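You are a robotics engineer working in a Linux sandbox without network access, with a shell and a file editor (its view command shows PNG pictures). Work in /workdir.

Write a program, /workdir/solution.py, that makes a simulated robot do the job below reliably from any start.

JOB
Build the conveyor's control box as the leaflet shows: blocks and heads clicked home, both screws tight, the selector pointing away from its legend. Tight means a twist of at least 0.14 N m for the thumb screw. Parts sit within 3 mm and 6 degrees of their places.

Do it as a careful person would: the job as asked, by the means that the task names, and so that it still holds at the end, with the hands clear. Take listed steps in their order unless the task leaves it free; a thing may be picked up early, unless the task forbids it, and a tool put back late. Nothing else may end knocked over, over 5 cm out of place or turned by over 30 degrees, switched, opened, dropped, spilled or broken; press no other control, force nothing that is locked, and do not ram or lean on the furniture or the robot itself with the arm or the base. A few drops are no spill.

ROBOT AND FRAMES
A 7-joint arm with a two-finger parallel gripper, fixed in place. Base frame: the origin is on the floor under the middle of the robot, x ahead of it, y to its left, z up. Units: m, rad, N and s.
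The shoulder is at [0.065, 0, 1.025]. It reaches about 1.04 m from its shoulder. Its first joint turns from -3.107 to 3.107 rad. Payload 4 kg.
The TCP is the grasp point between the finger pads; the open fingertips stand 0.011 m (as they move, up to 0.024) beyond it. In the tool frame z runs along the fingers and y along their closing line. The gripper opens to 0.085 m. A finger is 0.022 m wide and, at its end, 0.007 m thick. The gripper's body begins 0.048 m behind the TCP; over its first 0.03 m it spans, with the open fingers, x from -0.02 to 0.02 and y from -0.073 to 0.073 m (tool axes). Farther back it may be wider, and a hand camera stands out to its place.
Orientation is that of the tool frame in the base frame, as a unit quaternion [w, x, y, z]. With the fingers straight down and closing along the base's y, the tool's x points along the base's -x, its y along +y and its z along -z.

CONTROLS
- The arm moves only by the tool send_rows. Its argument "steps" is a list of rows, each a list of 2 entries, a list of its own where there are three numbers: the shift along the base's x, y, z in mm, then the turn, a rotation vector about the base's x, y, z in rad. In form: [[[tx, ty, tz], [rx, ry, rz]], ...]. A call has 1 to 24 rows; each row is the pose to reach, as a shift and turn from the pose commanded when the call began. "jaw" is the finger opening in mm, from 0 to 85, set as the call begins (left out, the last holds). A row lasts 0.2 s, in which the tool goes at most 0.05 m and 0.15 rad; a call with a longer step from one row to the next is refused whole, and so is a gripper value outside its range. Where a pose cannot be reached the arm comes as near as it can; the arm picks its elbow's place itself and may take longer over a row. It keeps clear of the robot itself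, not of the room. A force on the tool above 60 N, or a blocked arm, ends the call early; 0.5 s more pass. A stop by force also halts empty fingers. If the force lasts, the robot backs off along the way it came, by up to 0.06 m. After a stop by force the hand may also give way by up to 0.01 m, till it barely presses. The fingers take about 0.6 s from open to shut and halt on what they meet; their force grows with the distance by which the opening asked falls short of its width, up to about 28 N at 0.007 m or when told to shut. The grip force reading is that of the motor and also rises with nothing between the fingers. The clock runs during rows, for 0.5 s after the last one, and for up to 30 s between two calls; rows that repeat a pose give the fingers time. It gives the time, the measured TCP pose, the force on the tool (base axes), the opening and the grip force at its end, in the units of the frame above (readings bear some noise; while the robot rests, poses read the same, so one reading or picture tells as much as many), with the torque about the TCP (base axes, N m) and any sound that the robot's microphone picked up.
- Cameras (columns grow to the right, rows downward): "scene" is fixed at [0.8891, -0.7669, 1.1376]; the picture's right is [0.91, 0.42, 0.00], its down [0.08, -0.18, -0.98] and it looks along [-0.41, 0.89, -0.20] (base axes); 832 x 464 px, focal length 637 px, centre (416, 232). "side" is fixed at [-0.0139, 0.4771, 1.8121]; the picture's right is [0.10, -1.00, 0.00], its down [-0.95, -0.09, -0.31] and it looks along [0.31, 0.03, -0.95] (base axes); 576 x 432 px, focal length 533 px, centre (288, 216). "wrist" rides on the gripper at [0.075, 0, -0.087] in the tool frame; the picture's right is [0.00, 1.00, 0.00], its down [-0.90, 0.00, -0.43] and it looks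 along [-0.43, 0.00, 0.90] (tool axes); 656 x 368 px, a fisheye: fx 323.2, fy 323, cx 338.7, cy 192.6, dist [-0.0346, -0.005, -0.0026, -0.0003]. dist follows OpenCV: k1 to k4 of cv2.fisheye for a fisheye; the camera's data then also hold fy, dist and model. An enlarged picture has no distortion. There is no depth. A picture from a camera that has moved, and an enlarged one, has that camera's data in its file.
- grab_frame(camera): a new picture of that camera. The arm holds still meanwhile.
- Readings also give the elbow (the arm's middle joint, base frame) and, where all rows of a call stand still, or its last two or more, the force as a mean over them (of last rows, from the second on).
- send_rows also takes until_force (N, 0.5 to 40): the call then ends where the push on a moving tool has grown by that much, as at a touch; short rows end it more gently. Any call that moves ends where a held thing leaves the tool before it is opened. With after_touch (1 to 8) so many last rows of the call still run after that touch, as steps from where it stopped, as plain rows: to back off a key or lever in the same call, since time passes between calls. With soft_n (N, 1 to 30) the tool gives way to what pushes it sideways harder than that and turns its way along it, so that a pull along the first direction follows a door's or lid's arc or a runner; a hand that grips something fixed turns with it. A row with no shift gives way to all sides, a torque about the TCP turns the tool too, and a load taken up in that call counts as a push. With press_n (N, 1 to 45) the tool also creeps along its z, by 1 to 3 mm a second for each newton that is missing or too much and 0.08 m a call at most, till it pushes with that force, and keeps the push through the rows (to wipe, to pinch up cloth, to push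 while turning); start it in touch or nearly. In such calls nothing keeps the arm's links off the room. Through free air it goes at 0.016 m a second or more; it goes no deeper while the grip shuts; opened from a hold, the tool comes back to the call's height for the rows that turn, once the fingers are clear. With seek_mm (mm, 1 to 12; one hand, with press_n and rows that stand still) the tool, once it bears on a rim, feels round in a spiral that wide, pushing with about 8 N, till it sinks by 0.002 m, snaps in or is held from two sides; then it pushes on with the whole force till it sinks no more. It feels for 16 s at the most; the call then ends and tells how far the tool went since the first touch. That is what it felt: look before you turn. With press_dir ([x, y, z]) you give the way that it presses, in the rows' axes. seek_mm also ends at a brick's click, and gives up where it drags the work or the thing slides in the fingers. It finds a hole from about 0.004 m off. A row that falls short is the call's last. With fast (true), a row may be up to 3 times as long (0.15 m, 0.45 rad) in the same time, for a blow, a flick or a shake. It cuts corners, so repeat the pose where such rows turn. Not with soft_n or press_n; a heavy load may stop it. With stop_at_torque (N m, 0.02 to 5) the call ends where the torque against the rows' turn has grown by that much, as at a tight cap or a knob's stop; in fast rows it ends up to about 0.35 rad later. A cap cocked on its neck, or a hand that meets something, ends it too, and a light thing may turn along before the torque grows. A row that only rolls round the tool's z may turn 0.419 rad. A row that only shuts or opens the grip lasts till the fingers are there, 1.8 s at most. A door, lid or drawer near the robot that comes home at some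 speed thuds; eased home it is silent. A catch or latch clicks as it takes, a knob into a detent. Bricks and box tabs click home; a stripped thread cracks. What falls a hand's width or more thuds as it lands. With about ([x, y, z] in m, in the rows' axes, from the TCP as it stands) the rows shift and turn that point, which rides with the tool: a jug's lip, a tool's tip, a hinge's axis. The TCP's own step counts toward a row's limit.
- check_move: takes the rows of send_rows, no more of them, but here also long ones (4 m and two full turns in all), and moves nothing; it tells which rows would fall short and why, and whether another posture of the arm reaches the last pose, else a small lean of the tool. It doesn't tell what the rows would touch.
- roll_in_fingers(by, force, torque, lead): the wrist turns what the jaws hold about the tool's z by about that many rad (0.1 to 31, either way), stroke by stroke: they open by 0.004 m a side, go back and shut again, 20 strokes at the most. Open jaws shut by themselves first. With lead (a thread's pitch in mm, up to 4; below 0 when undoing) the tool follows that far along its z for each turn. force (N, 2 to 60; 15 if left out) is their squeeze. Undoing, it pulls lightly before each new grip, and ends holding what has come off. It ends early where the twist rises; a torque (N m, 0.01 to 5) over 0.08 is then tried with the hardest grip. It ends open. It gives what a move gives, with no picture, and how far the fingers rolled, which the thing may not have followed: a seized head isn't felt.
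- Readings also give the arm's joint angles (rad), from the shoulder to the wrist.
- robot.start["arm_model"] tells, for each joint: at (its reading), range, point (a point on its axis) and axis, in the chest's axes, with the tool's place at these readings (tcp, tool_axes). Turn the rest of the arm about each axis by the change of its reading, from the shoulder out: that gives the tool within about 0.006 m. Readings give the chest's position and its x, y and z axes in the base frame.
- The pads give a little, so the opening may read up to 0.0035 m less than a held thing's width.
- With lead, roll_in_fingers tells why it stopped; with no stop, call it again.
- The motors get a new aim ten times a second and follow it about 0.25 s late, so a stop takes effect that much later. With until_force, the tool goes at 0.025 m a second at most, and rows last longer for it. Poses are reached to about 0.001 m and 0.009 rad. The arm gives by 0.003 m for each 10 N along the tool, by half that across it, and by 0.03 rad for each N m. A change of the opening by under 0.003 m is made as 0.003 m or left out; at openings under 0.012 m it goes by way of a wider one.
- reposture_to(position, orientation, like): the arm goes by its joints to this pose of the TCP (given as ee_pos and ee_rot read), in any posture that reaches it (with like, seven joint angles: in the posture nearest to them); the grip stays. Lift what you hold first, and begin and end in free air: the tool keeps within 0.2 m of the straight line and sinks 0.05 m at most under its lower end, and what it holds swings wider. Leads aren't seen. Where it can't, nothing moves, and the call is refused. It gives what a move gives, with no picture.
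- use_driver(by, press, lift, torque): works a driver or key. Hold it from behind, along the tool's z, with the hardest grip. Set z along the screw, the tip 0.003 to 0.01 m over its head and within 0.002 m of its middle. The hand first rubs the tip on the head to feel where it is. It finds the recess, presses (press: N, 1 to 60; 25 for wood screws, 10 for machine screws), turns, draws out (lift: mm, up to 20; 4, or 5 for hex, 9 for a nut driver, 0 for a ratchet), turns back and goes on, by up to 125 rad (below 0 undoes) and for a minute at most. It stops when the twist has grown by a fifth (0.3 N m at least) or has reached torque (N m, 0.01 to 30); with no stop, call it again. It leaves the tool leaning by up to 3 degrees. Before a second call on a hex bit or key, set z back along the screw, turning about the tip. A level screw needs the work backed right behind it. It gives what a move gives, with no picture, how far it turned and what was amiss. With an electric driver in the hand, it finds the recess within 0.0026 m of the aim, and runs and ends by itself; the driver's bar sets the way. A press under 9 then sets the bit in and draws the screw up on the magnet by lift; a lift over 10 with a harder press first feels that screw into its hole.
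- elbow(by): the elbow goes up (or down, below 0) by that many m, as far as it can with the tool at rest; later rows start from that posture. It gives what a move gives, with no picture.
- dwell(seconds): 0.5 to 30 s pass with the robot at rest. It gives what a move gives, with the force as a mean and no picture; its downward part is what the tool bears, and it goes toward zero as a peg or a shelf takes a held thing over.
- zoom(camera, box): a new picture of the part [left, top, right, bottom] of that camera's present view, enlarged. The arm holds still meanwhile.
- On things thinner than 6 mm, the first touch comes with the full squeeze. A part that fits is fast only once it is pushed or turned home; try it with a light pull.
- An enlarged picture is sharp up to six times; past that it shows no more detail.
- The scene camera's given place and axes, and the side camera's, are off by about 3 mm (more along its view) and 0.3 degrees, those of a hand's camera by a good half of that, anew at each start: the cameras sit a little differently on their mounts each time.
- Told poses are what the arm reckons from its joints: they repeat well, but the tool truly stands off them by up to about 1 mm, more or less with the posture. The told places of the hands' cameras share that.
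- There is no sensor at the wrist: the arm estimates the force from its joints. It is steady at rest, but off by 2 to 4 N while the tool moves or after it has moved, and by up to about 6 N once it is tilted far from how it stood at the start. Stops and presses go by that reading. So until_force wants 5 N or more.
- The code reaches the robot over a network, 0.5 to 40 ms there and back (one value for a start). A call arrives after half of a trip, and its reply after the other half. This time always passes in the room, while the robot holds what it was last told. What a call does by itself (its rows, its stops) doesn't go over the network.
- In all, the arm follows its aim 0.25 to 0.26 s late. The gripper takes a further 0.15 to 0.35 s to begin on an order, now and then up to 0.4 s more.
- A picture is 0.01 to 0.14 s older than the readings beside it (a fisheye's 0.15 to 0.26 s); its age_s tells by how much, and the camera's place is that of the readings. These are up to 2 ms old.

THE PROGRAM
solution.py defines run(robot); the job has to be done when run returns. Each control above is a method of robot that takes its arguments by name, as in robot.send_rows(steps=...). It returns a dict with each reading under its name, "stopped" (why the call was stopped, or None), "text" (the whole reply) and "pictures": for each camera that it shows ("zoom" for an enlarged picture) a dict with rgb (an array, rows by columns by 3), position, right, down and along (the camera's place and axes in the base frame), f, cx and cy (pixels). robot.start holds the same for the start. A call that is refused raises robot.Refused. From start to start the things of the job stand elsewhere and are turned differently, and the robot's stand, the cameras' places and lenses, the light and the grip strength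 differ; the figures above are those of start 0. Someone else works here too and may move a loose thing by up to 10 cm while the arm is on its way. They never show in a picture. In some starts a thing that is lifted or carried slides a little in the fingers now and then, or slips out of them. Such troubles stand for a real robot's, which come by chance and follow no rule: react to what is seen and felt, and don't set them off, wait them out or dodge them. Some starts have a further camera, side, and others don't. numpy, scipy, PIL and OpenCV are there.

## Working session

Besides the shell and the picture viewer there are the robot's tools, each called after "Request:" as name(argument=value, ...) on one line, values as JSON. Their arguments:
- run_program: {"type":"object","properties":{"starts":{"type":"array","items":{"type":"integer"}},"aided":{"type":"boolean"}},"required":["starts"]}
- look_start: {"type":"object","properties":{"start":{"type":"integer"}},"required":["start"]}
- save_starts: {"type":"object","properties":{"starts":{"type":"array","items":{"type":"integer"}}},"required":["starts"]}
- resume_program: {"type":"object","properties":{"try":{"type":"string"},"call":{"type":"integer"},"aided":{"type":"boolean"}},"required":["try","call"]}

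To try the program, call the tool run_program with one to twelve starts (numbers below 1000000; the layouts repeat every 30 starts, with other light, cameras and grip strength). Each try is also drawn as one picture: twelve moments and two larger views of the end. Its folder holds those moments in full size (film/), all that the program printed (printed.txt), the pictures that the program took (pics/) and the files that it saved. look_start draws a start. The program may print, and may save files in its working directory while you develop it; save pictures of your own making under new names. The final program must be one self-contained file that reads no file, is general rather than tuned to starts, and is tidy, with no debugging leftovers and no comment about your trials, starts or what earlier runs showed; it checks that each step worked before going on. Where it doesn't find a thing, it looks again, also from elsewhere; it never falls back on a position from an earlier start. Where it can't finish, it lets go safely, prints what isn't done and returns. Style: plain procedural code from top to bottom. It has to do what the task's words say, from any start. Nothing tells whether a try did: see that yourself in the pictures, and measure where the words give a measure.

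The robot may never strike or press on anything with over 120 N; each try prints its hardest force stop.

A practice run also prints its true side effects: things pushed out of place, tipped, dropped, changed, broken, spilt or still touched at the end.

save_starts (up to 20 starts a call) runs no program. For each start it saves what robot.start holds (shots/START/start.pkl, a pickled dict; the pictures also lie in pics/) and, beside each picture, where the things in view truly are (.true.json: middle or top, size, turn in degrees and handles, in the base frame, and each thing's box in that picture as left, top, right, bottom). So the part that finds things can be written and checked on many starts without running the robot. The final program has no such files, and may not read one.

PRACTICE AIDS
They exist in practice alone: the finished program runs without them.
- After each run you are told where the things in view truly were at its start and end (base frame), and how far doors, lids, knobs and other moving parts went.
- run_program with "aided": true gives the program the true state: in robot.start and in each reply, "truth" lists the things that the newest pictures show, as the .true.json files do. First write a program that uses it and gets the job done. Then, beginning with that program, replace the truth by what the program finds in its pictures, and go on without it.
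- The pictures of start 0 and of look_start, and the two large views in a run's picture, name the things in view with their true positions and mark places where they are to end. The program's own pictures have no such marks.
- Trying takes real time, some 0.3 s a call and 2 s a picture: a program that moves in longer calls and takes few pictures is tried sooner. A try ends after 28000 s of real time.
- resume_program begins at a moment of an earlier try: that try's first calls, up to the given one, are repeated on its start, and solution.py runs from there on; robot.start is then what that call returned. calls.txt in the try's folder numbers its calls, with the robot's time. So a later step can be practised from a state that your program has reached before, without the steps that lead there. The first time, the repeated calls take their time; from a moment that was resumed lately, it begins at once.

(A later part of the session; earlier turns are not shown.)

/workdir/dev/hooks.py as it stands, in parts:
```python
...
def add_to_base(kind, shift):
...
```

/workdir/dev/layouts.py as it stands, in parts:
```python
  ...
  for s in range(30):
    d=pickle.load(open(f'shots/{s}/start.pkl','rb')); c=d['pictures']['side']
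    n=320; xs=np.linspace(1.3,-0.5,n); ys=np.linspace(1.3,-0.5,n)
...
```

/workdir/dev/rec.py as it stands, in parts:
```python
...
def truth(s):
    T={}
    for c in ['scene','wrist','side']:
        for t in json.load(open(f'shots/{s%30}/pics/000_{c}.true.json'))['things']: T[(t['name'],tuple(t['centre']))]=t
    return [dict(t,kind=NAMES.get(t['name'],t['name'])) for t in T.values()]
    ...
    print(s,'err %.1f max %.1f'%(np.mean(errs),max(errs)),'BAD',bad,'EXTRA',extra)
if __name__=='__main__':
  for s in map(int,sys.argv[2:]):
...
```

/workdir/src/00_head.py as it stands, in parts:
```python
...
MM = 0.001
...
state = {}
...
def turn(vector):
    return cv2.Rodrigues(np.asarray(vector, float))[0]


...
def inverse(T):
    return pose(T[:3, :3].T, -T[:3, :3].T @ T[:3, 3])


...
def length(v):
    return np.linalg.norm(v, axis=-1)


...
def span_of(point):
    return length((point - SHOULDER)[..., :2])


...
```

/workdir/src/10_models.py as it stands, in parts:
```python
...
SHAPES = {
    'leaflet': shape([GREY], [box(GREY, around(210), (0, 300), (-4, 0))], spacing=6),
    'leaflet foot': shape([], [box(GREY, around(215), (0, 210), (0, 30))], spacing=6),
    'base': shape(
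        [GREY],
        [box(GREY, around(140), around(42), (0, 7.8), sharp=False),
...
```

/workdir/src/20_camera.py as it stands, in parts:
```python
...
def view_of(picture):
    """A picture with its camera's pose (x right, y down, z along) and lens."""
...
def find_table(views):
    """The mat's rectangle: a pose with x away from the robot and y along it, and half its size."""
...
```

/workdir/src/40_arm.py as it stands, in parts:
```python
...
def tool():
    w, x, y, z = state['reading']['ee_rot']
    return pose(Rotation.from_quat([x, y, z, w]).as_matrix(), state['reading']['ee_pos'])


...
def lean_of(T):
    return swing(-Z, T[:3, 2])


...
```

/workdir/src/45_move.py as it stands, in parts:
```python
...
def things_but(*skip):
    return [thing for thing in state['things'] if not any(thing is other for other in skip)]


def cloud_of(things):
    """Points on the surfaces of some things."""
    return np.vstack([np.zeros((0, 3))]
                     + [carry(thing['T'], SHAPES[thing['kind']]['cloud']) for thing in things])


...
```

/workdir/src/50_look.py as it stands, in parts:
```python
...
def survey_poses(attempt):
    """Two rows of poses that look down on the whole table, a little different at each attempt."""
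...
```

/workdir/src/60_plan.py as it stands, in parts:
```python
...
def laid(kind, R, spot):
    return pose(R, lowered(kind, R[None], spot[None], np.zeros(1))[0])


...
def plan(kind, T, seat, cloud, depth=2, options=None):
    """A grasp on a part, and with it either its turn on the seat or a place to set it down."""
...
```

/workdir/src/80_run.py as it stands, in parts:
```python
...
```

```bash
        raise Mishap(f"the {held['kind']} is not in the fingers")


def pick(thing, way, views):
    """Takes a thing with the planned grasp, after a last look at it."""
    kind, H = thing['kind'], way['H']
    travel(thing['T'] @ inverse(H) @ pose(p=-Z * APPROACH), way['opening'])
    screens = screens_of([other for other in things_but(thing) if is_large(other['kind'])], middle_of(thing))
    view = close_up(middle_of(thing) + CUBE * 0.8 * SHAPES[kind]['radius'])
    T, share = fit(kind, thing['T'], [view], LYING * (1, 1, 0.2, 0.2, 0.2, 1), 1.5 * MM, screens)
    note('before grip', (T - thing['T'])[:3, 3] * 1000, round(share, 2))  #dev
    if share < 0.45 * thing['share'] or (apart(T, thing['T']) > (2.5 * MM, 0.1)).any():
        raise Mishap(f'the {kind} has been moved')
    level = angle_between(thing['T'][:3, 2], Z) < 0.01
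    thing['T'] = fit(kind, thing['T'], views + [view], UPRIGHT if level else FREE / 20, MM, screens)[0]
    G = thing['T'] @ inverse(H)
    settle(G @ pose(p=-Z * 0.03))
    move(paced(straight(tool(), G), 0.01), until_force=10)
    settle(G)
    before = tool()
    set_jaw(0)
    state['held'] = dict(way, kind=kind, H=inverse(before) @ thing['T'], clear=True)
    state['held']['H'][1, 3] = H[1, 3]
    state['things'] = things_but(thing)
    note('gripped', round(gap() * 1000, 1), state['reading']['grasp_force'], state['reading']['ft_force'], (tool() - before)[:3, 3] * 1000)  #dev
    check_grip()
    move(paced(straight(tool(), drawn_in(shifted(tool(), Z * 0.02), 0.726)), 0.01))


def measure_held(view):
    """Sees how the held part sits in the fingers, down which it may have slid."""
    held, hand = state['held'], view['tool']
    kind, T = held['kind'], hand @ held['H']
    down, results = unit(hand[:3, :3].T @ -Z * (1, 0, 1)), []
    axes = hand[:3, :3] @ np.stack([np.cross(Y, down), Y, down], 1)
    give = np.array([0.00004, 0.00002, 0.01, 0.0005, 0.3, 0.0005])
    for drop, tilt in [(0, 0)] + [(d, t) for d in (0, 4, 8, 12) for t in (0, -0.17, 0.17)][1:]:
        guess = shifted(turned_about(T, turn(hand[:3, 1] * tilt / (1 + 3 * is_large(kind))),
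                                     carry(hand, Z * (tip_depth(held['width']) - 0.006))),
                        axes[:, 2] * drop * MM)
        results.append(fit(kind, guess, [view], give * (1 if drop == tilt == 0 else (20, 1, 1, 1, 1, 1)), 1.5 * MM, axes=axes))
        if results[0][1] > SURE:
            break
    best = max(results, key=lambda result: result[1] + 0.04 * (result is results[0]))
    H = inverse(hand) @ best[0]
    note('in hand', (H - held['H'])[:3, 3] * 1000, np.degrees(turn_of(H[:3, :3] @ held['H'][:3, :3].T)), round(best[1], 2), round(results[0][1], 2))  #dev
    if best[1] > 0.2:
        held['H'] = H


def measure_base(view):
    """Brings the base's pose up to date from one picture."""
    base, held = state['base'], state['held']
    screens = [(SHAPES[held['kind']]['solids'], view['tool'] @ held['H'])] if held else []
    T, share = fit('base', base['T'], [view], LYING * (1, 1, 0.1, 0.05, 0.05, 1), 3 * MM, screens)
    note('base', (T - base['T'])[:3, 3] * 1000, np.degrees(turn_of(T[:3, :3] @ base['T'][:3, :3].T))[2].round(2), round(share, 2))  #dev
    if share < 0.25:
        raise Mishap('the base has been moved')
    base['T'] = T


def held_view(*points):
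    held = state['held']
    check_grip()
    view = close_up(np.vstack((carry(tool() @ held['H'], SHAPES[held['kind']]['corners'] * 1.3),) + points))
    keep('held', (view, held, state['base']))  #dev
    return view


def let_go():
    """Takes the load off, opens the fingers and draws them back."""
    load = call('send_rows', steps=[STILL] * 2)['ft_force'][2]
    if load > 2:
        follow([shifted(tool(), Z * min(load, 30) * 0.35 * MM)], 1)
    set_jaw(min(0.085, gap() + 0.008))
    state['held'] = None
    follow(paced(straight(tool(), drawn_in(tool() @ pose(p=-Z * APPROACH), 0.726)), 0.012), 1)


def lower(goal, start):
    """Goes down to a pose from a height above it, and a little farther, till something touches."""
    settle(shifted(goal, Z * start))
    follow([shifted(goal, Z * height) for height in np.arange(start - 2 * MM, -5 * MM, -2 * MM)],
           until_force=6)
    check_grip()
    note('touch', (tool() - goal)[:3, 3] * 1000, state['reading']['ft_force'])  #dev
    return tool()[2, 3] - goal[2, 3]


def set_down(place):
    """Sets the held part on the table."""
    held = state['held']
    travel(shifted(place @ inverse(held['H']), Z * 0.02))
    measure_held(held_view())
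    G = place @ inverse(held['H'])
    G = shifted(G, Z * max(0, state['z'] - hand_bottom(G, held['width'])))
    lower(G, 6 * MM)
    thing = dict(kind=held['kind'], T=tool() @ held['H'], score=np.inf)
    let_go()
    if angle_between(thing['T'][:3, 2], Z) < 0.3:
        thing['T'] = laid(thing['kind'], levelled(thing['kind'], thing['T'])[:3, :3], middle_of(thing))
    state['things'].append(thing)


def aim(seat):
    """Holds the part over its seat and measures both; returns the tool pose that seats it."""
    held, base = state['held'], state['base']
    kind = held['kind']
    height = Z * (entry_of(kind) + HOVER)
    if kind == 'cover':
        aside = base['T'][:3, 1] * -np.sign(base['T'][:3, 1] @ outward(base['T'][:3, 3])) * 0.08
        travel(drawn_in(shifted(base['T'] @ seat @ inverse(held['H']), height + aside)))
        measure_base(close_up(carry(base['T'], SHAPES['base']['corners'])))
    for _ in range(3):
        over = shifted(base['T'] @ seat @ inverse(held['H']), height)
        travel(over)
        view = held_view(carry(base['T'] @ seat, CUBE * (0.045, 0.04, 0)))
        measure_held(view)
        if kind != 'cover':
            measure_base(view)
        goal = base['T'] @ seat @ inverse(held['H'])
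        if (apart(shifted(goal, height), over) < (3 * MM, 0.04)).all():
            break
        if not can_put(held, base['T'] @ seat, cloud_of(state['things']), 0.02):
            return None
    return goal


def push_home(goal):
    """Lowers the held part on its seat and presses it home; returns whether it went there."""
    kind, snaps = state['held']['kind'], state['snaps']
    above = lower(goal, entry_of(kind) + 3 * MM)
    press = dict(steps=[STILL] * 8, press_dir=[0, 0, -1], press_n=24 if snaps_home(kind) else 9)
    for seek in ({}, {'seek_mm': 2}):
        if state['snaps'] > snaps or not snaps_home(kind) and above < 1.8 * MM:
            return True
        reply = call('send_rows', **press, **seek)
        check_grip()
        above = tool()[2, 3] - goal[2, 3]
        note('pressed', seek, (tool() - goal)[:3, 3] * 1000, reply['ft_force'], reply['stopped'], state['snaps'] - snaps)  #dev
    return state['snaps'] > snaps or not snaps_home(kind) and above < 1.8 * MM


def seen_on_seat(kind, seat):
    """Where a picture shows a part that should be on its seat, in the base's frame."""
    base = state['base']
    screens = [(SHAPES['base']['solids'], base['T'])]
    view = close_up(carry(base['T'] @ seat, np.vstack([SHAPES[kind]['corners'], CUBE * (0.045, 0.04, 0)])))
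    keep('seat', (view, kind, seat, base))  #dev
    give = np.array([0.0001, 0.0001, 0.01, 0.02, 0.02, 0.1])
    T, share = max((fit(kind, shifted(base['T'] @ seat, Z * up * MM), [view], give, 1.5 * MM, screens)
                    for up in (0, 3, 6)), key=lambda result: result[1])
    note('on seat', desc(inverse(base['T'] @ seat) @ T), round(share, 2))  #dev
    return inverse(base['T']) @ T, share


def mount(seat):
    """Puts the held part on its seat; returns whether it is there."""
    held = state['held']
    for _ in range(3):
        goal = aim(seat)
        if goal is None:
            break
        if push_home(goal):
            let_go()
            seen_on_seat(held['kind'], seat)
            return True
        move(paced(straight(tool(), shifted(tool(), Z * (entry_of(held['kind']) + HOVER))), 0.01))
    way = plan(held['kind'], tool() @ held['H'], (9, 9, 9), cloud_of(state['things']), 1, [held])
    if not way:
        raise Mishap(f"there is no place for the {held['kind']}")
    set_down(way['place'])
    return False


def tighten(seat):
    """Turns a thumb screw down, stroke by stroke, till it takes the twist that is asked."""
    base, stroke = state['base'], 3.0

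    def grip_at(sunk, roll):
        point = carry(base['T'], seat) + Z * (17 * MM + tip_depth(0.018) - sunk)
        return tool_pose(point, np.zeros(3), roll)

    def go_to_head(sunk, roll):
        travel(shifted(grip_at(sunk, roll), Z * 0.035), 0.03)
        measure_base(close_up(carry(base['T'], seat + CUBE * (0.06, 0.04, 0))))
        settle(shifted(grip_at(sunk, roll), Z * 0.02))
        move(paced(straight(tool(), grip_at(sunk, roll)), 0.01), until_force=10)
        settle(grip_at(sunk, roll))
    lead = PITCH * stroke / (2 * np.pi)
    go_to_head(0, stroke / 2)
    for k in range(11):
        settle(grip_at(k * lead, stroke / 2))
        rows = [[[0, 0, -s * lead / MM], [0, 0, -s * stroke]] for s in np.linspace(0, 1, 13)]
        call('send_rows', steps=rows, jaw=0, stop_at_torque=0.45)
        note('stroke', k, round(gap() * 1000, 1), (tool() - grip_at(k * lead, 0))[:3, 3] * 1000, state['reading']['ft_force'], state['reading']['stopped'])  #dev
        back = stroke / 2 - roll_of(tool()) if k < 10 else -roll_of(tool())
        call('send_rows', steps=[[[0, 0, 0], [0, 0, s * back]] for s in np.linspace(0, 1, 11)], jaw=30)
    for _ in range(5):
        settle(grip_at(SCREW_TRAVEL - 0.5 * MM, 0))
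        reply = call('roll_in_fingers', by=8, lead=PITCH / MM, torque=0.18, force=28)
        note('rolled', reply['text'].split('grasp_force')[1].replace('\n', ' / ')[:260])  #dev
        set_jaw(0.03)
        move(paced(straight(tool(), shifted(tool(), Z * 0.035)), 0.012))
        if 'rose to the torque' in (reply['stopped'] or ''):
            seen_on_seat('screw', pose(p=seat - Z * SCREW_TRAVEL))
            return
        go_to_head(SCREW_TRAVEL - 0.5 * MM, 0)
    raise Mishap('the screw does not get tight')
EOF
cat > src/80_run.py <<'EOF'


# ---------------------------------------------------------------- the job

STEPS = ([(kind, (x, 0, 12.5)) for x, kind in POCKETS] + [('cover', (0, 0, 12.1))]
         + [('screw', (x, 0, 58)) for x in POSTS]
         + [(plate, (x, 0, 66)) for x, plate, _ in BOSSES]
         + [(head, (x, 0, 57)) for x, _, head in BOSSES])


def find(kind, vary):
    """A part of this kind, looked at closely, and its pictures."""
    for attempt in range(3):
        like = [thing for thing in state['things'] if not is_large(thing['kind']) or thing['kind'] == kind]
        like = [thing for thing in like if thing['kind'] == kind or attempt and 'share' not in thing
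                and set(SHAPES[kind]['colours']) & set(SHAPES[thing['kind']]['colours'])]
        for thing in sorted(like, key=lambda thing: (thing['kind'] != kind, -thing['score'])):
            try:
                views = inspect(thing, vary)
            except Mishap as mishap:
                note('find:', mishap)  #dev
                continue
            if thing['kind'] == kind:
                return thing, views
        survey()
    raise Mishap(f'no {kind} is to be seen')


def fetch_and_mount(kind, seat, vary):
    """Brings a part to its seat, setting it down on the way if it needs another grasp."""
    for _ in range(5):
        thing, views = find(kind, vary)
        way = plan(kind, thing['T'], seat, cloud_of(things_but(thing)))
        if not way:
            raise Mishap(f'the {kind} cannot be grasped')
        note('plan', round(way['cost'], 2), 'width', way['width'], way['opening'], 'lean', length(lean_of(thing['T'] @ inverse(way['H']))).round(2), 'roll', roll_of(thing['T'] @ inverse(way['H'])).round(2), 'place' in way and desc(way['place']))  #dev
        pick(thing, way, views)
        if 'place' in way:
            set_down(way['place'])
        elif mount(way['seat']):
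            return
    raise Mishap(f'the {kind} does not go on its seat')


def recover():
    """Frees the hand and takes it up."""
    held = state['held']
    if held and gap() > 0.003 and abs(gap() - held['width']) < 4.5 * MM:
        way = plan(held['kind'], tool() @ held['H'], (9, 9, 9), cloud_of(state['things']), 1, [held])
        if way:
            set_down(way['place'])
    if state['held']:
        let_go()
    follow(paced(straight(tool(), drawn_in(shifted(tool(), Z * max(0, state['z'] + 0.2 - tool()[2, 3])))), 0.02), 1)


def do_step(kind, seat):
    for attempt in range(6):
        try:
            if attempt:
                recover()
                survey()
                inspect(state['base'])
            fetch_and_mount(kind, seat, 0.5 * min(attempt, 2))
            break
        except Mishap as mishap:
            note('MISHAP', mishap)  #dev
    else:
        return False
    if kind == 'screw':
        tighten(seat)
        seat = seat - Z * SCREW_TRAVEL
    add_to_base(kind, seat)
    state['left'][kind] -= 1
    if kind == 'cover':
        inspect(state['base'])
    return True


def run(robot):
    starts = {name: view_of(picture) for name, picture in robot.start['pictures'].items()}
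    state.update(robot=robot, reading=robot.start, z=0.74, mount_error=np.eye(4), snaps=0, surveys=0,
                 held=None, things=[], lens=starts['wrist'],
                 left={kind: SHAPES[kind]['count'] for kind, _ in STEPS})
    state['mount'] = inverse(tool()) @ starts['wrist']['told']
    done = resumed()  #dev
    if done is None:  #dev
        state['table'] = find_table([starts['scene'], starts['wrist']])
        survey()
        calibrate()
    for number, (kind, seat) in enumerate(STEPS):
        if done and number < done: continue  #dev
        checkpoint(number, kind)  #dev
        if not do_step(kind, np.array(seat) * MM):
            print('Not done:', ', '.join(kind for kind, _ in STEPS[number:]))
            break
    recover()
    checkpoint(len(STEPS), 'end')  #dev
EOF
cat > dev/hooks.py <<'EOF'


# ---- development hooks
import pickle, time, base64, zlib
np.set_printoptions(precision=2, suppress=True, linewidth=200)
LOG = open('log.txt', 'w'); CALLS = open('trace.txt', 'w'); T0 = time.time(); COUNT = [0, 0]; KEPT = []; RESUME = None
def desc(T): return '%s yaw %.1f tilt %.1f' % ((T[:3, 3] * 1000).round(1), np.degrees(np.arctan2(T[1, 0], T[0, 0])), np.degrees(angle_between(Z, T[:3, 2])))
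def note(*a):
    print(COUNT[0], *a, file=LOG, flush=True)
    if a[0] == 'MISHAP': print(COUNT[0], str(a[1])[:70])
def trace(control, arguments, reply):
    COUNT[0] += 1
    heard = [l for l in reply['text'].splitlines() if l.startswith('heard')]
    print(COUNT[0], control, len(arguments.get('steps', '')), {k: v for k, v in arguments.items() if k != 'steps'}, reply.get('ee_pos'), reply.get('ft_force'), reply.get('finger_gap'), reply.get('joint angles'), heard, reply['stopped'], file=CALLS, flush=True)
    if heard or reply['stopped'] and 'push' not in reply['stopped']: note('   >', heard, reply['stopped'])
def slim(x):
    if isinstance(x, dict):
        return {k: (cv2.imencode('.jpg', v, [1, 95])[1] if k == 'rgb' else slim(v)) for k, v in x.items() if k != 'smooth'}
    if isinstance(x, (list, tuple)): return [slim(v) for v in x]
    return x
def keep(name, data):
    extra = {k: state.get(k) for k in ('z', 'table', 'left', 'mounted', 'mat colour', 'mount_error')}
    with open('kept.pkl', 'ab') as f: pickle.dump((COUNT[0], name, slim(data), extra), f)
_add = add_to_base
def add_to_base(kind, shift):
    state['mounted'] = state.get('mounted', []) + [(kind, shift)]; _add(kind, shift)
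def checkpoint(number, kind):
    note('==== step', number, kind, 'real %.0f s cpu %.0f s clock %s' % (time.time() - T0, time.process_time(), state['reading'].get('clock')))
    s = {k: v for k, v in state.items() if k not in ('robot', 'reading', 'lens', 'charts')}
    with open('checkpoints.pkl', 'ab') as f: pickle.dump((number, COUNT[0], s), f)
def resumed():
    if RESUME is None: return None
    number, COUNT[0], s = pickle.loads(zlib.decompress(base64.b64decode(RESUME)))
    state.update(s); state['mounted'] = []
    for kind, shift in s.get('mounted', []): add_to_base(kind, shift)
    state['lens'] = view_of(state['robot'].grab_frame(camera='wrist')['pictures']['wrist']); COUNT[0] += 1
    return number
EOF
cat > dev/build.py <<'EOF'
"""build.py            -> solution.py with dev hooks
   build.py final      -> without
   build.py RUN STEP   -> with hooks, resuming from that step's checkpoint (prints the call number)"""
import sys,glob,pickle,base64,zlib
src=''.join(open(f).read() for f in sorted(glob.glob('/workdir/src/*.py')))
if sys.argv[1:]==['final']:
    src=''.join(l for l in src.splitlines(True) if not l.rstrip().endswith('#dev'))
else:
    src+=open('/workdir/dev/hooks.py').read()
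    if len(sys.argv)==3:
        f=open(f'/workdir/runs/{sys.argv[1]}/checkpoints.pkl','rb')
        while True:
            c=pickle.load(f)
            if c[0]==int(sys.argv[2]): break
        src+='RESUME = %r\n'%base64.b64encode(zlib.compress(pickle.dumps(c))).decode(); print('call',c[1])
open('/workdir/solution.py','w').write(src); compile(src,'solution.py','exec')
EOF
sed -i "s/starts = {name: view_of(picture) for name, picture in robot.start\['pictures'\].items()}/starts = {name: view_of(picture) for name, picture in robot.start['pictures'].items()}/" src/80_run.py
python3 dev/build.py && python3 - <<'EOF'
import pickle
d=pickle.load(open('/workdir/shots/0/start.pkl','rb')); print(d.keys(), d['pictures'].keys())
EOF
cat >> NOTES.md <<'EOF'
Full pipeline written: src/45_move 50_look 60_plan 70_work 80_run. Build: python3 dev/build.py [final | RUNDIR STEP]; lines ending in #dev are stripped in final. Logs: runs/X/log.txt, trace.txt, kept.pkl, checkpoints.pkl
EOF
```

```text
dict_keys(['stopped', 'text', 'clock', 'ee_pos', 'ee_rot', 'ft_force', 'wrist_torque', 'finger_gap', 'grasp_force', 'joint angles', 'elbow', 'chest position', 'chest axes', 'pictures', 'arm_model']) dict_keys(['scene', 'wrist', 'side'])
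```

```bash
cd /workdir && cat > dev/plan_test.py <<'EOF'
exec(open('dev/rec.py').read().split("if __name__")[0])
def note(*a): pass
def setup(s):
    st=pickle.load(open(f'shots/{s}/start.pkl','rb')); vs={k:view_of(p) for k,p in st['pictures'].items()}
    state.update(reading=st,z=0.74,held=None,mount_error=np.eye(4),lens=vs['wrist'],left={k:SHAPES[k]['count'] for k,_ in STEPS},surveys=0)
    state['mount']=inverse(tool())@vs['wrist']['told']; state['table']=find_table([vs['scene'],vs['wrist']])
    things=[]
    for t in truth(s):
        if t['kind'] in SHAPES and t['kind']!='leaflet':
            R=turn(Z*np.radians(t['yaw']))@turn(X*np.radians(t['tilt'] if t['tilt']>60 else 0))
            things.append(dict(kind=t['kind'],T=laid(t['kind'],R,np.array(t['centre']))))
    state['things']=things; state['base']=[t for t in things if t['kind']=='base'][0]
if __name__=='__main__':
  bare=SHAPES['base']
  for s in map(int,sys.argv[1:]):
    SHAPES['base']=bare; setup(s); out=[]; t0=time.time()
    n=len(survey_poses(0))
    for kind,seat in STEPS:
        seat=np.array(seat)*MM
        c=[t for t in state['things'] if t['kind']==kind]
        if c:
            t=time.time(); th=c[0]; way=plan(kind,th['T'],seat,cloud_of(things_but(th))); dt=time.time()-t
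            if not way: out.append(f'{kind} NONE r={span_of(th["T"][:3,3]):.2f}')
            elif 'place' in way or way['cost']>2 or dt>3: out.append('%s r%.2f lean%.0f c%.1f %s %.0fs'%(kind,span_of(th['T'][:3,3]),np.degrees(length(lean_of(th['T']@inverse(way['H'])))),way['cost'],'P' if 'place' in way else '',dt))
            state['things']=things_but(th)
        add_to_base(kind,seat)
    print(s,n,state['table'][1],'%.0fs'%(time.time()-t0),'; '.join(out),flush=True)
EOF
python3 dev/plan_test.py 0 1 2 3 4 & python3 dev/plan_test.py 25 26 9 23; wait
```

```text
0 11 [0.361 0.615] 27s white plate r0.84 lean34 c2.8 P 1s; button head r0.70 lean0 c0.6  7s; selector head r0.43 lean0 c0.4  5s
25 11 [0.378 0.61 ] 48s terminal block r0.81 lean20 c0.6 P 3s; cover r0.78 lean14 c0.3 P 2s; screw r0.55 lean9 c0.5  5s; screw r0.44 lean0 c0.2  4s; green plate r0.67 lean0 c0.3 P 3s; button head r0.51 lean9 c1.0  15s; selector head r0.58 lean9 c1.1  8s
1 11 [0.36  0.605] 27s lamp block r0.81 lean20 c1.1 P 2s; screw r0.53 lean0 c0.2  3s; button head r0.29 lean0 c0.6  7s; selector head r0.49 lean0 c0.4  4s
2 11 [0.355 0.625] 26s button head r0.56 lean0 c0.6  9s; selector head r0.34 lean0 c0.5  5s
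3 11 [0.357 0.58 ] 23s yellow plate r0.83 lean27 c3.0 P 1s; button head r0.42 lean0 c0.6  11s
26 11 [0.371 0.605] 56s screw r0.64 lean0 c0.2 P 35s; button head r0.44 lean0 c0.6  8s
4 11 [0.35 0.59] 21s white plate r0.86 lean34 c3.4 P 1s; yellow plate r0.84 lean27 c3.0 P 1s; button head r0.49 lean0 c0.6  8s; selector head r0.72 lean4 c0.8  3s
9 11 [0.357 0.608] 23s terminal block r0.83 lean34 c1.8 P 1s; button head r0.46 lean0 c0.6  8s; selector head r0.38 lean0 c0.8  4s
23 11 [0.345 0.61 ] 18s button head r0.42 lean0 c0.6  5s
```

Request:
run_program(starts=[1])

```text
start 1: the program ran to its end; ended at 1595 s after 869 calls; force stops 1, the hardest at 60 N; side effects: none; picture: runs/017_start1/film.png
truly, at the start (base frame, m): control box base middle [0.527, 0.123, 0.771], turned -85.0 degrees; control box cover middle [0.679, -0.284, 0.769], turned 70.0 degrees; green legend plate middle [0.448, 0.323, 0.742], turned -35.0 degrees; white legend plate middle [0.42, 0.262, 0.742], turned 129.0 degrees; yellow legend plate middle [0.497, 0.418, 0.742], turned -23.0 degrees; green contact block middle [0.443, 0.578, 0.756], turned 40.0 degrees; lamp block middle [0.554, 0.643, 0.756], turned 118.0 degrees; green contact block middle [0.341, 0.485, 0.756], turned 40.0 degrees; green contact block middle [0.646, 0.226, 0.756], turned -124.0 degrees; red contact block middle [0.634, 0.305, 0.756], turned -71.0 degrees; red contact block middle [0.436, 0.48, 0.756], turned -80.0 degrees; terminal block middle [0.359, 0.19, 0.754], turned -22.0 degrees; thumb screw middle [0.569, -0.138, 0.754], turned -147.0 degrees; thumb screw middle [0.376, 0.055, 0.754], turned -86.0 degrees; green button head middle [0.342, -0.086, 0.754], turned -132.0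 degrees; selector head middle [0.394, -0.363, 0.761], turned 70.0 degrees
truly, at the end (base frame, m): control box base middle [0.543, 0.126, 0.771], turned -82.0 degrees; control box cover middle [0.544, 0.115, 0.781], turned -82.0 degrees; green legend plate middle [0.531, 0.173, 0.808], turned -83.0 degrees; white legend plate middle [0.538, 0.126, 0.808], turned -82.0 degrees; yellow legend plate middle [0.544, 0.078, 0.808], turned -83.0 degrees; green contact block middle [0.544, 0.115, 0.769], turned 97.0 degrees; lamp block middle [0.538, 0.163, 0.769], turned -83.0 degrees; green contact block middle [0.535, 0.184, 0.769], turned 98.0 degrees; green contact block middle [0.541, 0.137, 0.769], turned -82.0 degrees; red contact block middle [0.547, 0.089, 0.769], turned -83.0 degrees; red contact block middle [0.55, 0.067, 0.769], turned -82.0 degrees; terminal block middle [0.553, 0.047, 0.766], turned -83.0 degrees; thumb screw middle [0.53, 0.222, 0.807], turned -138.0 degrees; thumb screw middle [0.555, 0.03, 0.807], turned -126.0 degrees; green button head middle [0.537, 0.174, 0.811], turned -118.0 degrees; selector head middle [0.543, 0.126, 0.818], turned -83.0 degrees
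555 the green plate is not in the fingers
602 the green plate is not in the fingers
724 the yellow plate is not in the fingers
```

```bash
cd /workdir && cut -c1-210 runs/017_start1/log.txt | grep -v "survey" | sed -n 1,135p
```

```text
41 calibrated [526.7 122.9 740.1] yaw -85.0 tilt 0.0 0.79 [-0.96 -0.27 -2.63] [ 2.95 -1.24  5.76]
41 ==== step 0 green block real 104 s cpu 39 s clock 109.9
45 identify green block [341.1 484.8 740.5] yaw 40.0 tilt 0.0 0.87
45 plan 0.26 width 0.0358 0.0498 lean 0.0 roll -0.35 False
47 before grip [-0.42 -0.1  -0.  ] 0.85
57 gripped 35.9 39.0 [0.2, 1.2, 1.2] [ 0.  -0.1 -0.8]
60 in hand [-0.21 -0.   -0.64] [-0.   -0.75 -0.  ] 0.76 0.76
60 base [-0.48 -0.61  0.  ] 0.02 0.86
65    > [] stopped in row 6: the force on the tool changed by as much as was asked; the commanded pose now lies on the row's line, as far along as the tool got
65 touch [-0.18 -0.09  1.26] [2.1, 0.4, 0.9]
66    > ['heard: snap'] None
66 pressed {} [ 0.22  0.01 -0.14] [-6.2, -2.5, 24.0] None 1
71 on seat [-0.1  0.1 -1.4] yaw -0.2 tilt 0.7 0.76
71 ==== step 1 lamp block real 140 s cpu 41 s clock 156.6
75 identify lamp block [554.3 643.2 740.8] yaw 118.1 tilt 0.0 0.87
75 plan 1.14 width 0.011800000000000001 0.025800000000000003 lean 0.35 roll -0.49 [374.2 415.1 740.1] yaw 148.1 tilt 0.0
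77 before grip [-0.42  0.42 -0.  ] 0.87
83 gripped 12.0 38.5 [-1.4, 1.9, -0.2] [0.  0.  0.1]
86 in hand [-0.52 -0.    1.58] [-0.    0.18  0.  ] 0.75 0.75
91    > [] stopped in row 5: the force on the tool changed by as much as was asked; the commanded pose now lies on the row's line, as far along as the tool got
91 touch [ 0.7  -0.06 -0.87] [0.8, 0.6, 3.7]
99 identify lamp block [375.  415.4 740.6] yaw 148.0 tilt 0.0 0.86
99 plan 0.33 width 0.0358 0.0498 lean 0.0 roll -1.48 False
101 before grip [ 0.02  0.26 -0.  ] 0.82
111 gripped 35.9 38.3 [-0.2, 0.2, 1.0] [ 0.  -0.1  0. ]
115 in hand [-0.13  0.    0.4 ] [ 0.   -0.47 -0.  ] 0.64 0.64
115 base [ 0.18 -0.43  0.  ] 0.04 0.82
120    > [] stopped in row 6: the force on the tool changed by as much as was asked; the commanded pose now lies on the row's line, as far along as the tool got
120 touch [0.04 0.5  0.87] [0.1, 0.7, 0.9]
121    > ['heard: snap'] None
121 pressed {} [ 0.14  0.3  -0.43] [-5.9, -0.6, 24.4] None 1
126 on seat [ 0.   0.  -2.3] yaw -0.2 tilt 0.1 0.75
126 ==== step 2 green block real 205 s cpu 47 s clock 238.5
130 identify green block [646.6 225.5 740.9] yaw -124.0 tilt 0.0 0.84
130 plan 0.28 width 0.0358 0.0498 lean 0.0 roll 0.61 False
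132 before grip [-0.18  0.44 -0.  ] 0.79
142 gripped 35.9 39.1 [0.6, 0.8, 0.5] [0.  0.  0.1]
145 in hand [ 0.52 -0.   -0.55] [-0.    1.85  0.  ] 0.66 0.66
145 base [-0.04  1.51  0.  ] -0.05 0.83
149    > [] stopped in row 5: the force on the tool changed by as much as was asked; the commanded pose now lies on the row's line, as far along as the tool got
149 touch [-0.11 -0.18  1.74] [0.6, 0.1, 1.6]
150    > ['heard: snap'] None
150 pressed {} [0.29 0.12 0.44] [-5.6, -2.2, 23.9] None 1
155 on seat [-0.1 -0.2 -0.1] yaw -0.3 tilt 1.0 0.61
155 ==== step 3 green block real 241 s cpu 50 s clock 278.3
159 identify green block [443.8 578.3 740.5] yaw 39.8 tilt 0.0 0.8
159 plan 0.28 width 0.0358 0.0498 lean 0.0 roll -0.29 False
161 before grip [-1.02  0.13 -0.  ] 0.86
171 gripped 35.9 38.9 [0.5, 0.2, 1.7] [-0.1 -0.7 -0.2]
174 in hand [-0.07 -0.    0.16] [-0.   -0.23  0.  ] 0.68 0.68
174 base [ 0.35 -0.6  -0.  ] 0.01 0.9
179    > [] stopped in row 5: the force on the tool changed by as much as was asked; the commanded pose now lies on the row's line, as far along as the tool got
179 touch [-0.   -0.23  1.45] [0.9, 1.1, 1.0]
180    > ['heard: snap'] None
180 pressed {} [0.2  0.27 0.15] [-5.7, -0.8, 22.9] None 1
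185 on seat [ 0.   0.  -0.8] yaw -0.2 tilt 0.2 0.87
185 ==== step 4 red block real 273 s cpu 52 s clock 322.7
189 identify red block [634.3 304.9 740.6] yaw -71.4 tilt 0.0 0.88
189 plan 0.34 width 0.0358 0.0498 lean 0.0 roll 1.41 False
191 before grip [ 0.07  0.31 -0.  ] 0.89
201 gripped 35.9 38.6 [-0.5, 2.0, 0.4] [ 0.   0.  -0.2]
204 in hand [-0.39  0.   -0.13] [-0.   -1.36  0.  ] 0.78 0.78
204 base [ 0.35 -0.01 -0.  ] -0.01 0.86
209    > [] stopped in row 6: the force on the tool changed by as much as was asked; the commanded pose now lies on the row's line, as far along as the tool got
209 touch [-0.06 -0.45  1.09] [1.5, -0.4, 1.7]
210    > ['heard: snap'] None
210 pressed {} [-0.16 -0.15 -0.21] [-5.2, -1.7, 23.8] None 1
215 on seat [ 0.2  0.1 -0.3] yaw -0.4 tilt 0.6 0.86
215 ==== step 5 red block real 306 s cpu 55 s clock 363.2
219 identify red block [436.6 479.9 740.8] yaw 99.1 tilt 0.0 0.84
219 plan 0.3 width 0.0358 0.0498 lean 0.0 roll 0.82 False
221 before grip [-0.19  0.02 -0.  ] 0.82
231 gripped 35.9 39.2 [0.8, 0.8, -0.7] [-0.5 -0.6  0.2]
234 in hand [-0.49 -0.   -0.2 ] [-0.  -1.7 -0. ] 0.81 0.81
234 base [ 0.   -3.29 -0.  ] -0.02 0.9
236 in hand [-0.02  0.   -0.41] [ 0.   -0.11 -0.  ] 0.77 0.77
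236 base [ 0.26  0.93 -0.  ] 0.08 0.89
241    > [] stopped in row 5: the force on the tool changed by as much as was asked; the commanded pose now lies on the row's line, as far along as the tool got
241 touch [-0.78  1.34  3.12] [0.6, 4.0, -0.3]
242    > ['heard: snap'] None
242 pressed {} [-0.28  1.84  0.52] [-4.0, 4.4, 21.9] None 1
247 on seat [ 0.1 -0.   5.3] yaw -0.3 tilt 0.2 0.41
247 ==== step 6 terminal block real 338 s cpu 58 s clock 407.5
251 identify terminal block [359.  190.3 740. ] yaw -22.2 tilt 0.0 0.91
251 plan 0.31 width 0.0358 0.0498 lean 0.0 roll -0.95 False
254 before grip [-0.65  0.64 -0.  ] 0.86
264 gripped 35.9 38.9 [1.2, 1.3, -0.3] [ 0.  -0.1 -0.2]
267 in hand [-1.13 -0.    0.43] [-0.   -0.23  0.  ] 0.69 0.58
267 base [ 0.19  4.01 -0.  ] -0.17 0.55
269 in hand [-0.14 -0.    0.03] [-0.   -0.57  0.  ] 0.64 0.64
269 base [ 0.35 -0.35 -0.  ] -0.18 0.56
274    > [] stopped in row 6: the force on the tool changed by as much as was asked; the commanded pose now lies on the row's line, as far along as the tool got
274 touch [-0.57  0.02  0.88] [2.0, 0.6, 0.5]
275    > ['heard: snap'] None
275 pressed {} [-0.27 -0.48 -0.32] [-4.7, -1.1, 25.2] None 1
280 on seat [-0.1 -0.1 -0.8] yaw -0.3 tilt 0.5 0.88
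280 ==== step 7 cover real 379 s cpu 63 s clock 457.2
284 identify cover [ 675.3 -294.5  740.1] yaw 69.4 tilt 0.0 0.8
284 plan 0.16 width 0.0598 0.0738 lean 0.0 roll -1.48 False
286 before grip [0.41 0.62 0.  ] 0.75
296 gripped 60.1 38.7 [0.6, 1.1, 3.7] [-0.3 -0.2  0.6]
300 base [-0.47 -1.73  0.  ] 0.27 0.79
302 in hand [-0.    0.    0.76] [ 0. -0.  0.] 0.49 0.49
308    > [] stopped in row 4: the force on the tool changed by as much as was asked; the commanded pose now lies on the row's line, as far along as the tool got
308 touch [-0.1  -0.04 -0.03] [0.4, -0.2, -2.1]
312 on seat [-0.  -0.1 -0.9] yaw 0.1 tilt 0.3 0.68
316 identify base [527.4 122.7 740. ] yaw -84.9 tilt 0.0 0.69
316 ==== step 8 screw real 429 s cpu 68 s clock 514.9
320 identify screw [ 569.3 -138.3  740.8] yaw -177.2 tilt 0.0 0.82
320 plan 0.18 width 0.0182 0.0322 lean 0.0 roll 0.05 False
322 before grip [ 0.21  0.84 -0.  ] 0.78
329 gripped 18.9 38.9 [0.4, 0.5, 2.3] [0.1 0.  0.1]
332 in hand [ 0.02 -0.   -0.07] [-0.    0.07 -0.  ] 0.58 0.58
332 base [-0.81  0.28  0.  ] -0.07 0.6
337    > [] stopped in row 7: the force on the tool changed by as much as was asked; the commanded pose now lies on the row's line, as far along as the tool got
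337 touch [-0.26 -0.46  0.87] [2.2, 0.6, -0.1]
341 on seat [-0.1 -0.   1.7] yaw -0.0 tilt 0.3 0.77
343 base [ 0.6 -0.3  0. ] 0.31 0.65
357 stroke 0 18.9 [-0.3  -0.18 -0.43] [0.9, 1.0, 0.8] None
363 stroke 1 18.9 [-0.6  -0.38 -0.75] [-0.8, -2.4, 1.1] None
369 stroke 2 18.9 [-0.8  -0.08  0.14] [0.1, 2.6, 1.5] None
375 stroke 3 18.9 [-0.7  -0.08 -0.18] [-2.6, 2.1, 0.6] None
381 stroke 4 18.9 [-0.2  -0.18 -0.8 ] [-0.6, -0.6, 1.1] None
387 stroke 5 18.9 [ 0.3  -0.48 -0.72] [2.7, -0.2, 2.7] None
393 stroke 6 18.9 [-0.3   0.32 -0.64] [-0.8, 1.6, 0.1] None
399 stroke 7 18.9 [-0.3  -0.18  0.65] [0.0, 2.0, 3.4] None
405 stroke 8 18.9 [-0.    0.02 -1.07] [-0.5, -1.1, 1.4] None
411 stroke 9 18.9 [ 0.2  -0.88 -0.59] [0.7, -2.2, 0.3] None
417 stroke 10 18.9 [-0.6   0.32  0.59] [0.3, 2.5, 1.1] None
423    > [] the twist at the wrist rose to the torque asked for
423 rolled : 0.1 / joint angles: [0.52, 0.696, 0.126, 1.58, -0.106, 0.88, -0.766] / elbow: [0.297, 0.13, 1.347] / chest position: [0.0, 0.0, 1.0248] / chest axes: [[1.0, 0.0, 0.0], [0.0, 1.0, 0.0], [0.0, 0.0, 1
426 on seat [ 0.1 -0.   2. ] yaw 0.0 tilt 0.5 0.41
426 ==== step 9 screw real 608 s cpu 76 s clock 725.2
430 identify screw [375.9  54.9 741. ] yaw -34.0 tilt 0.0 0.76
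430 plan 0.18 width 0.0182 0.0322 lean 0.0 roll 0.02 False
```

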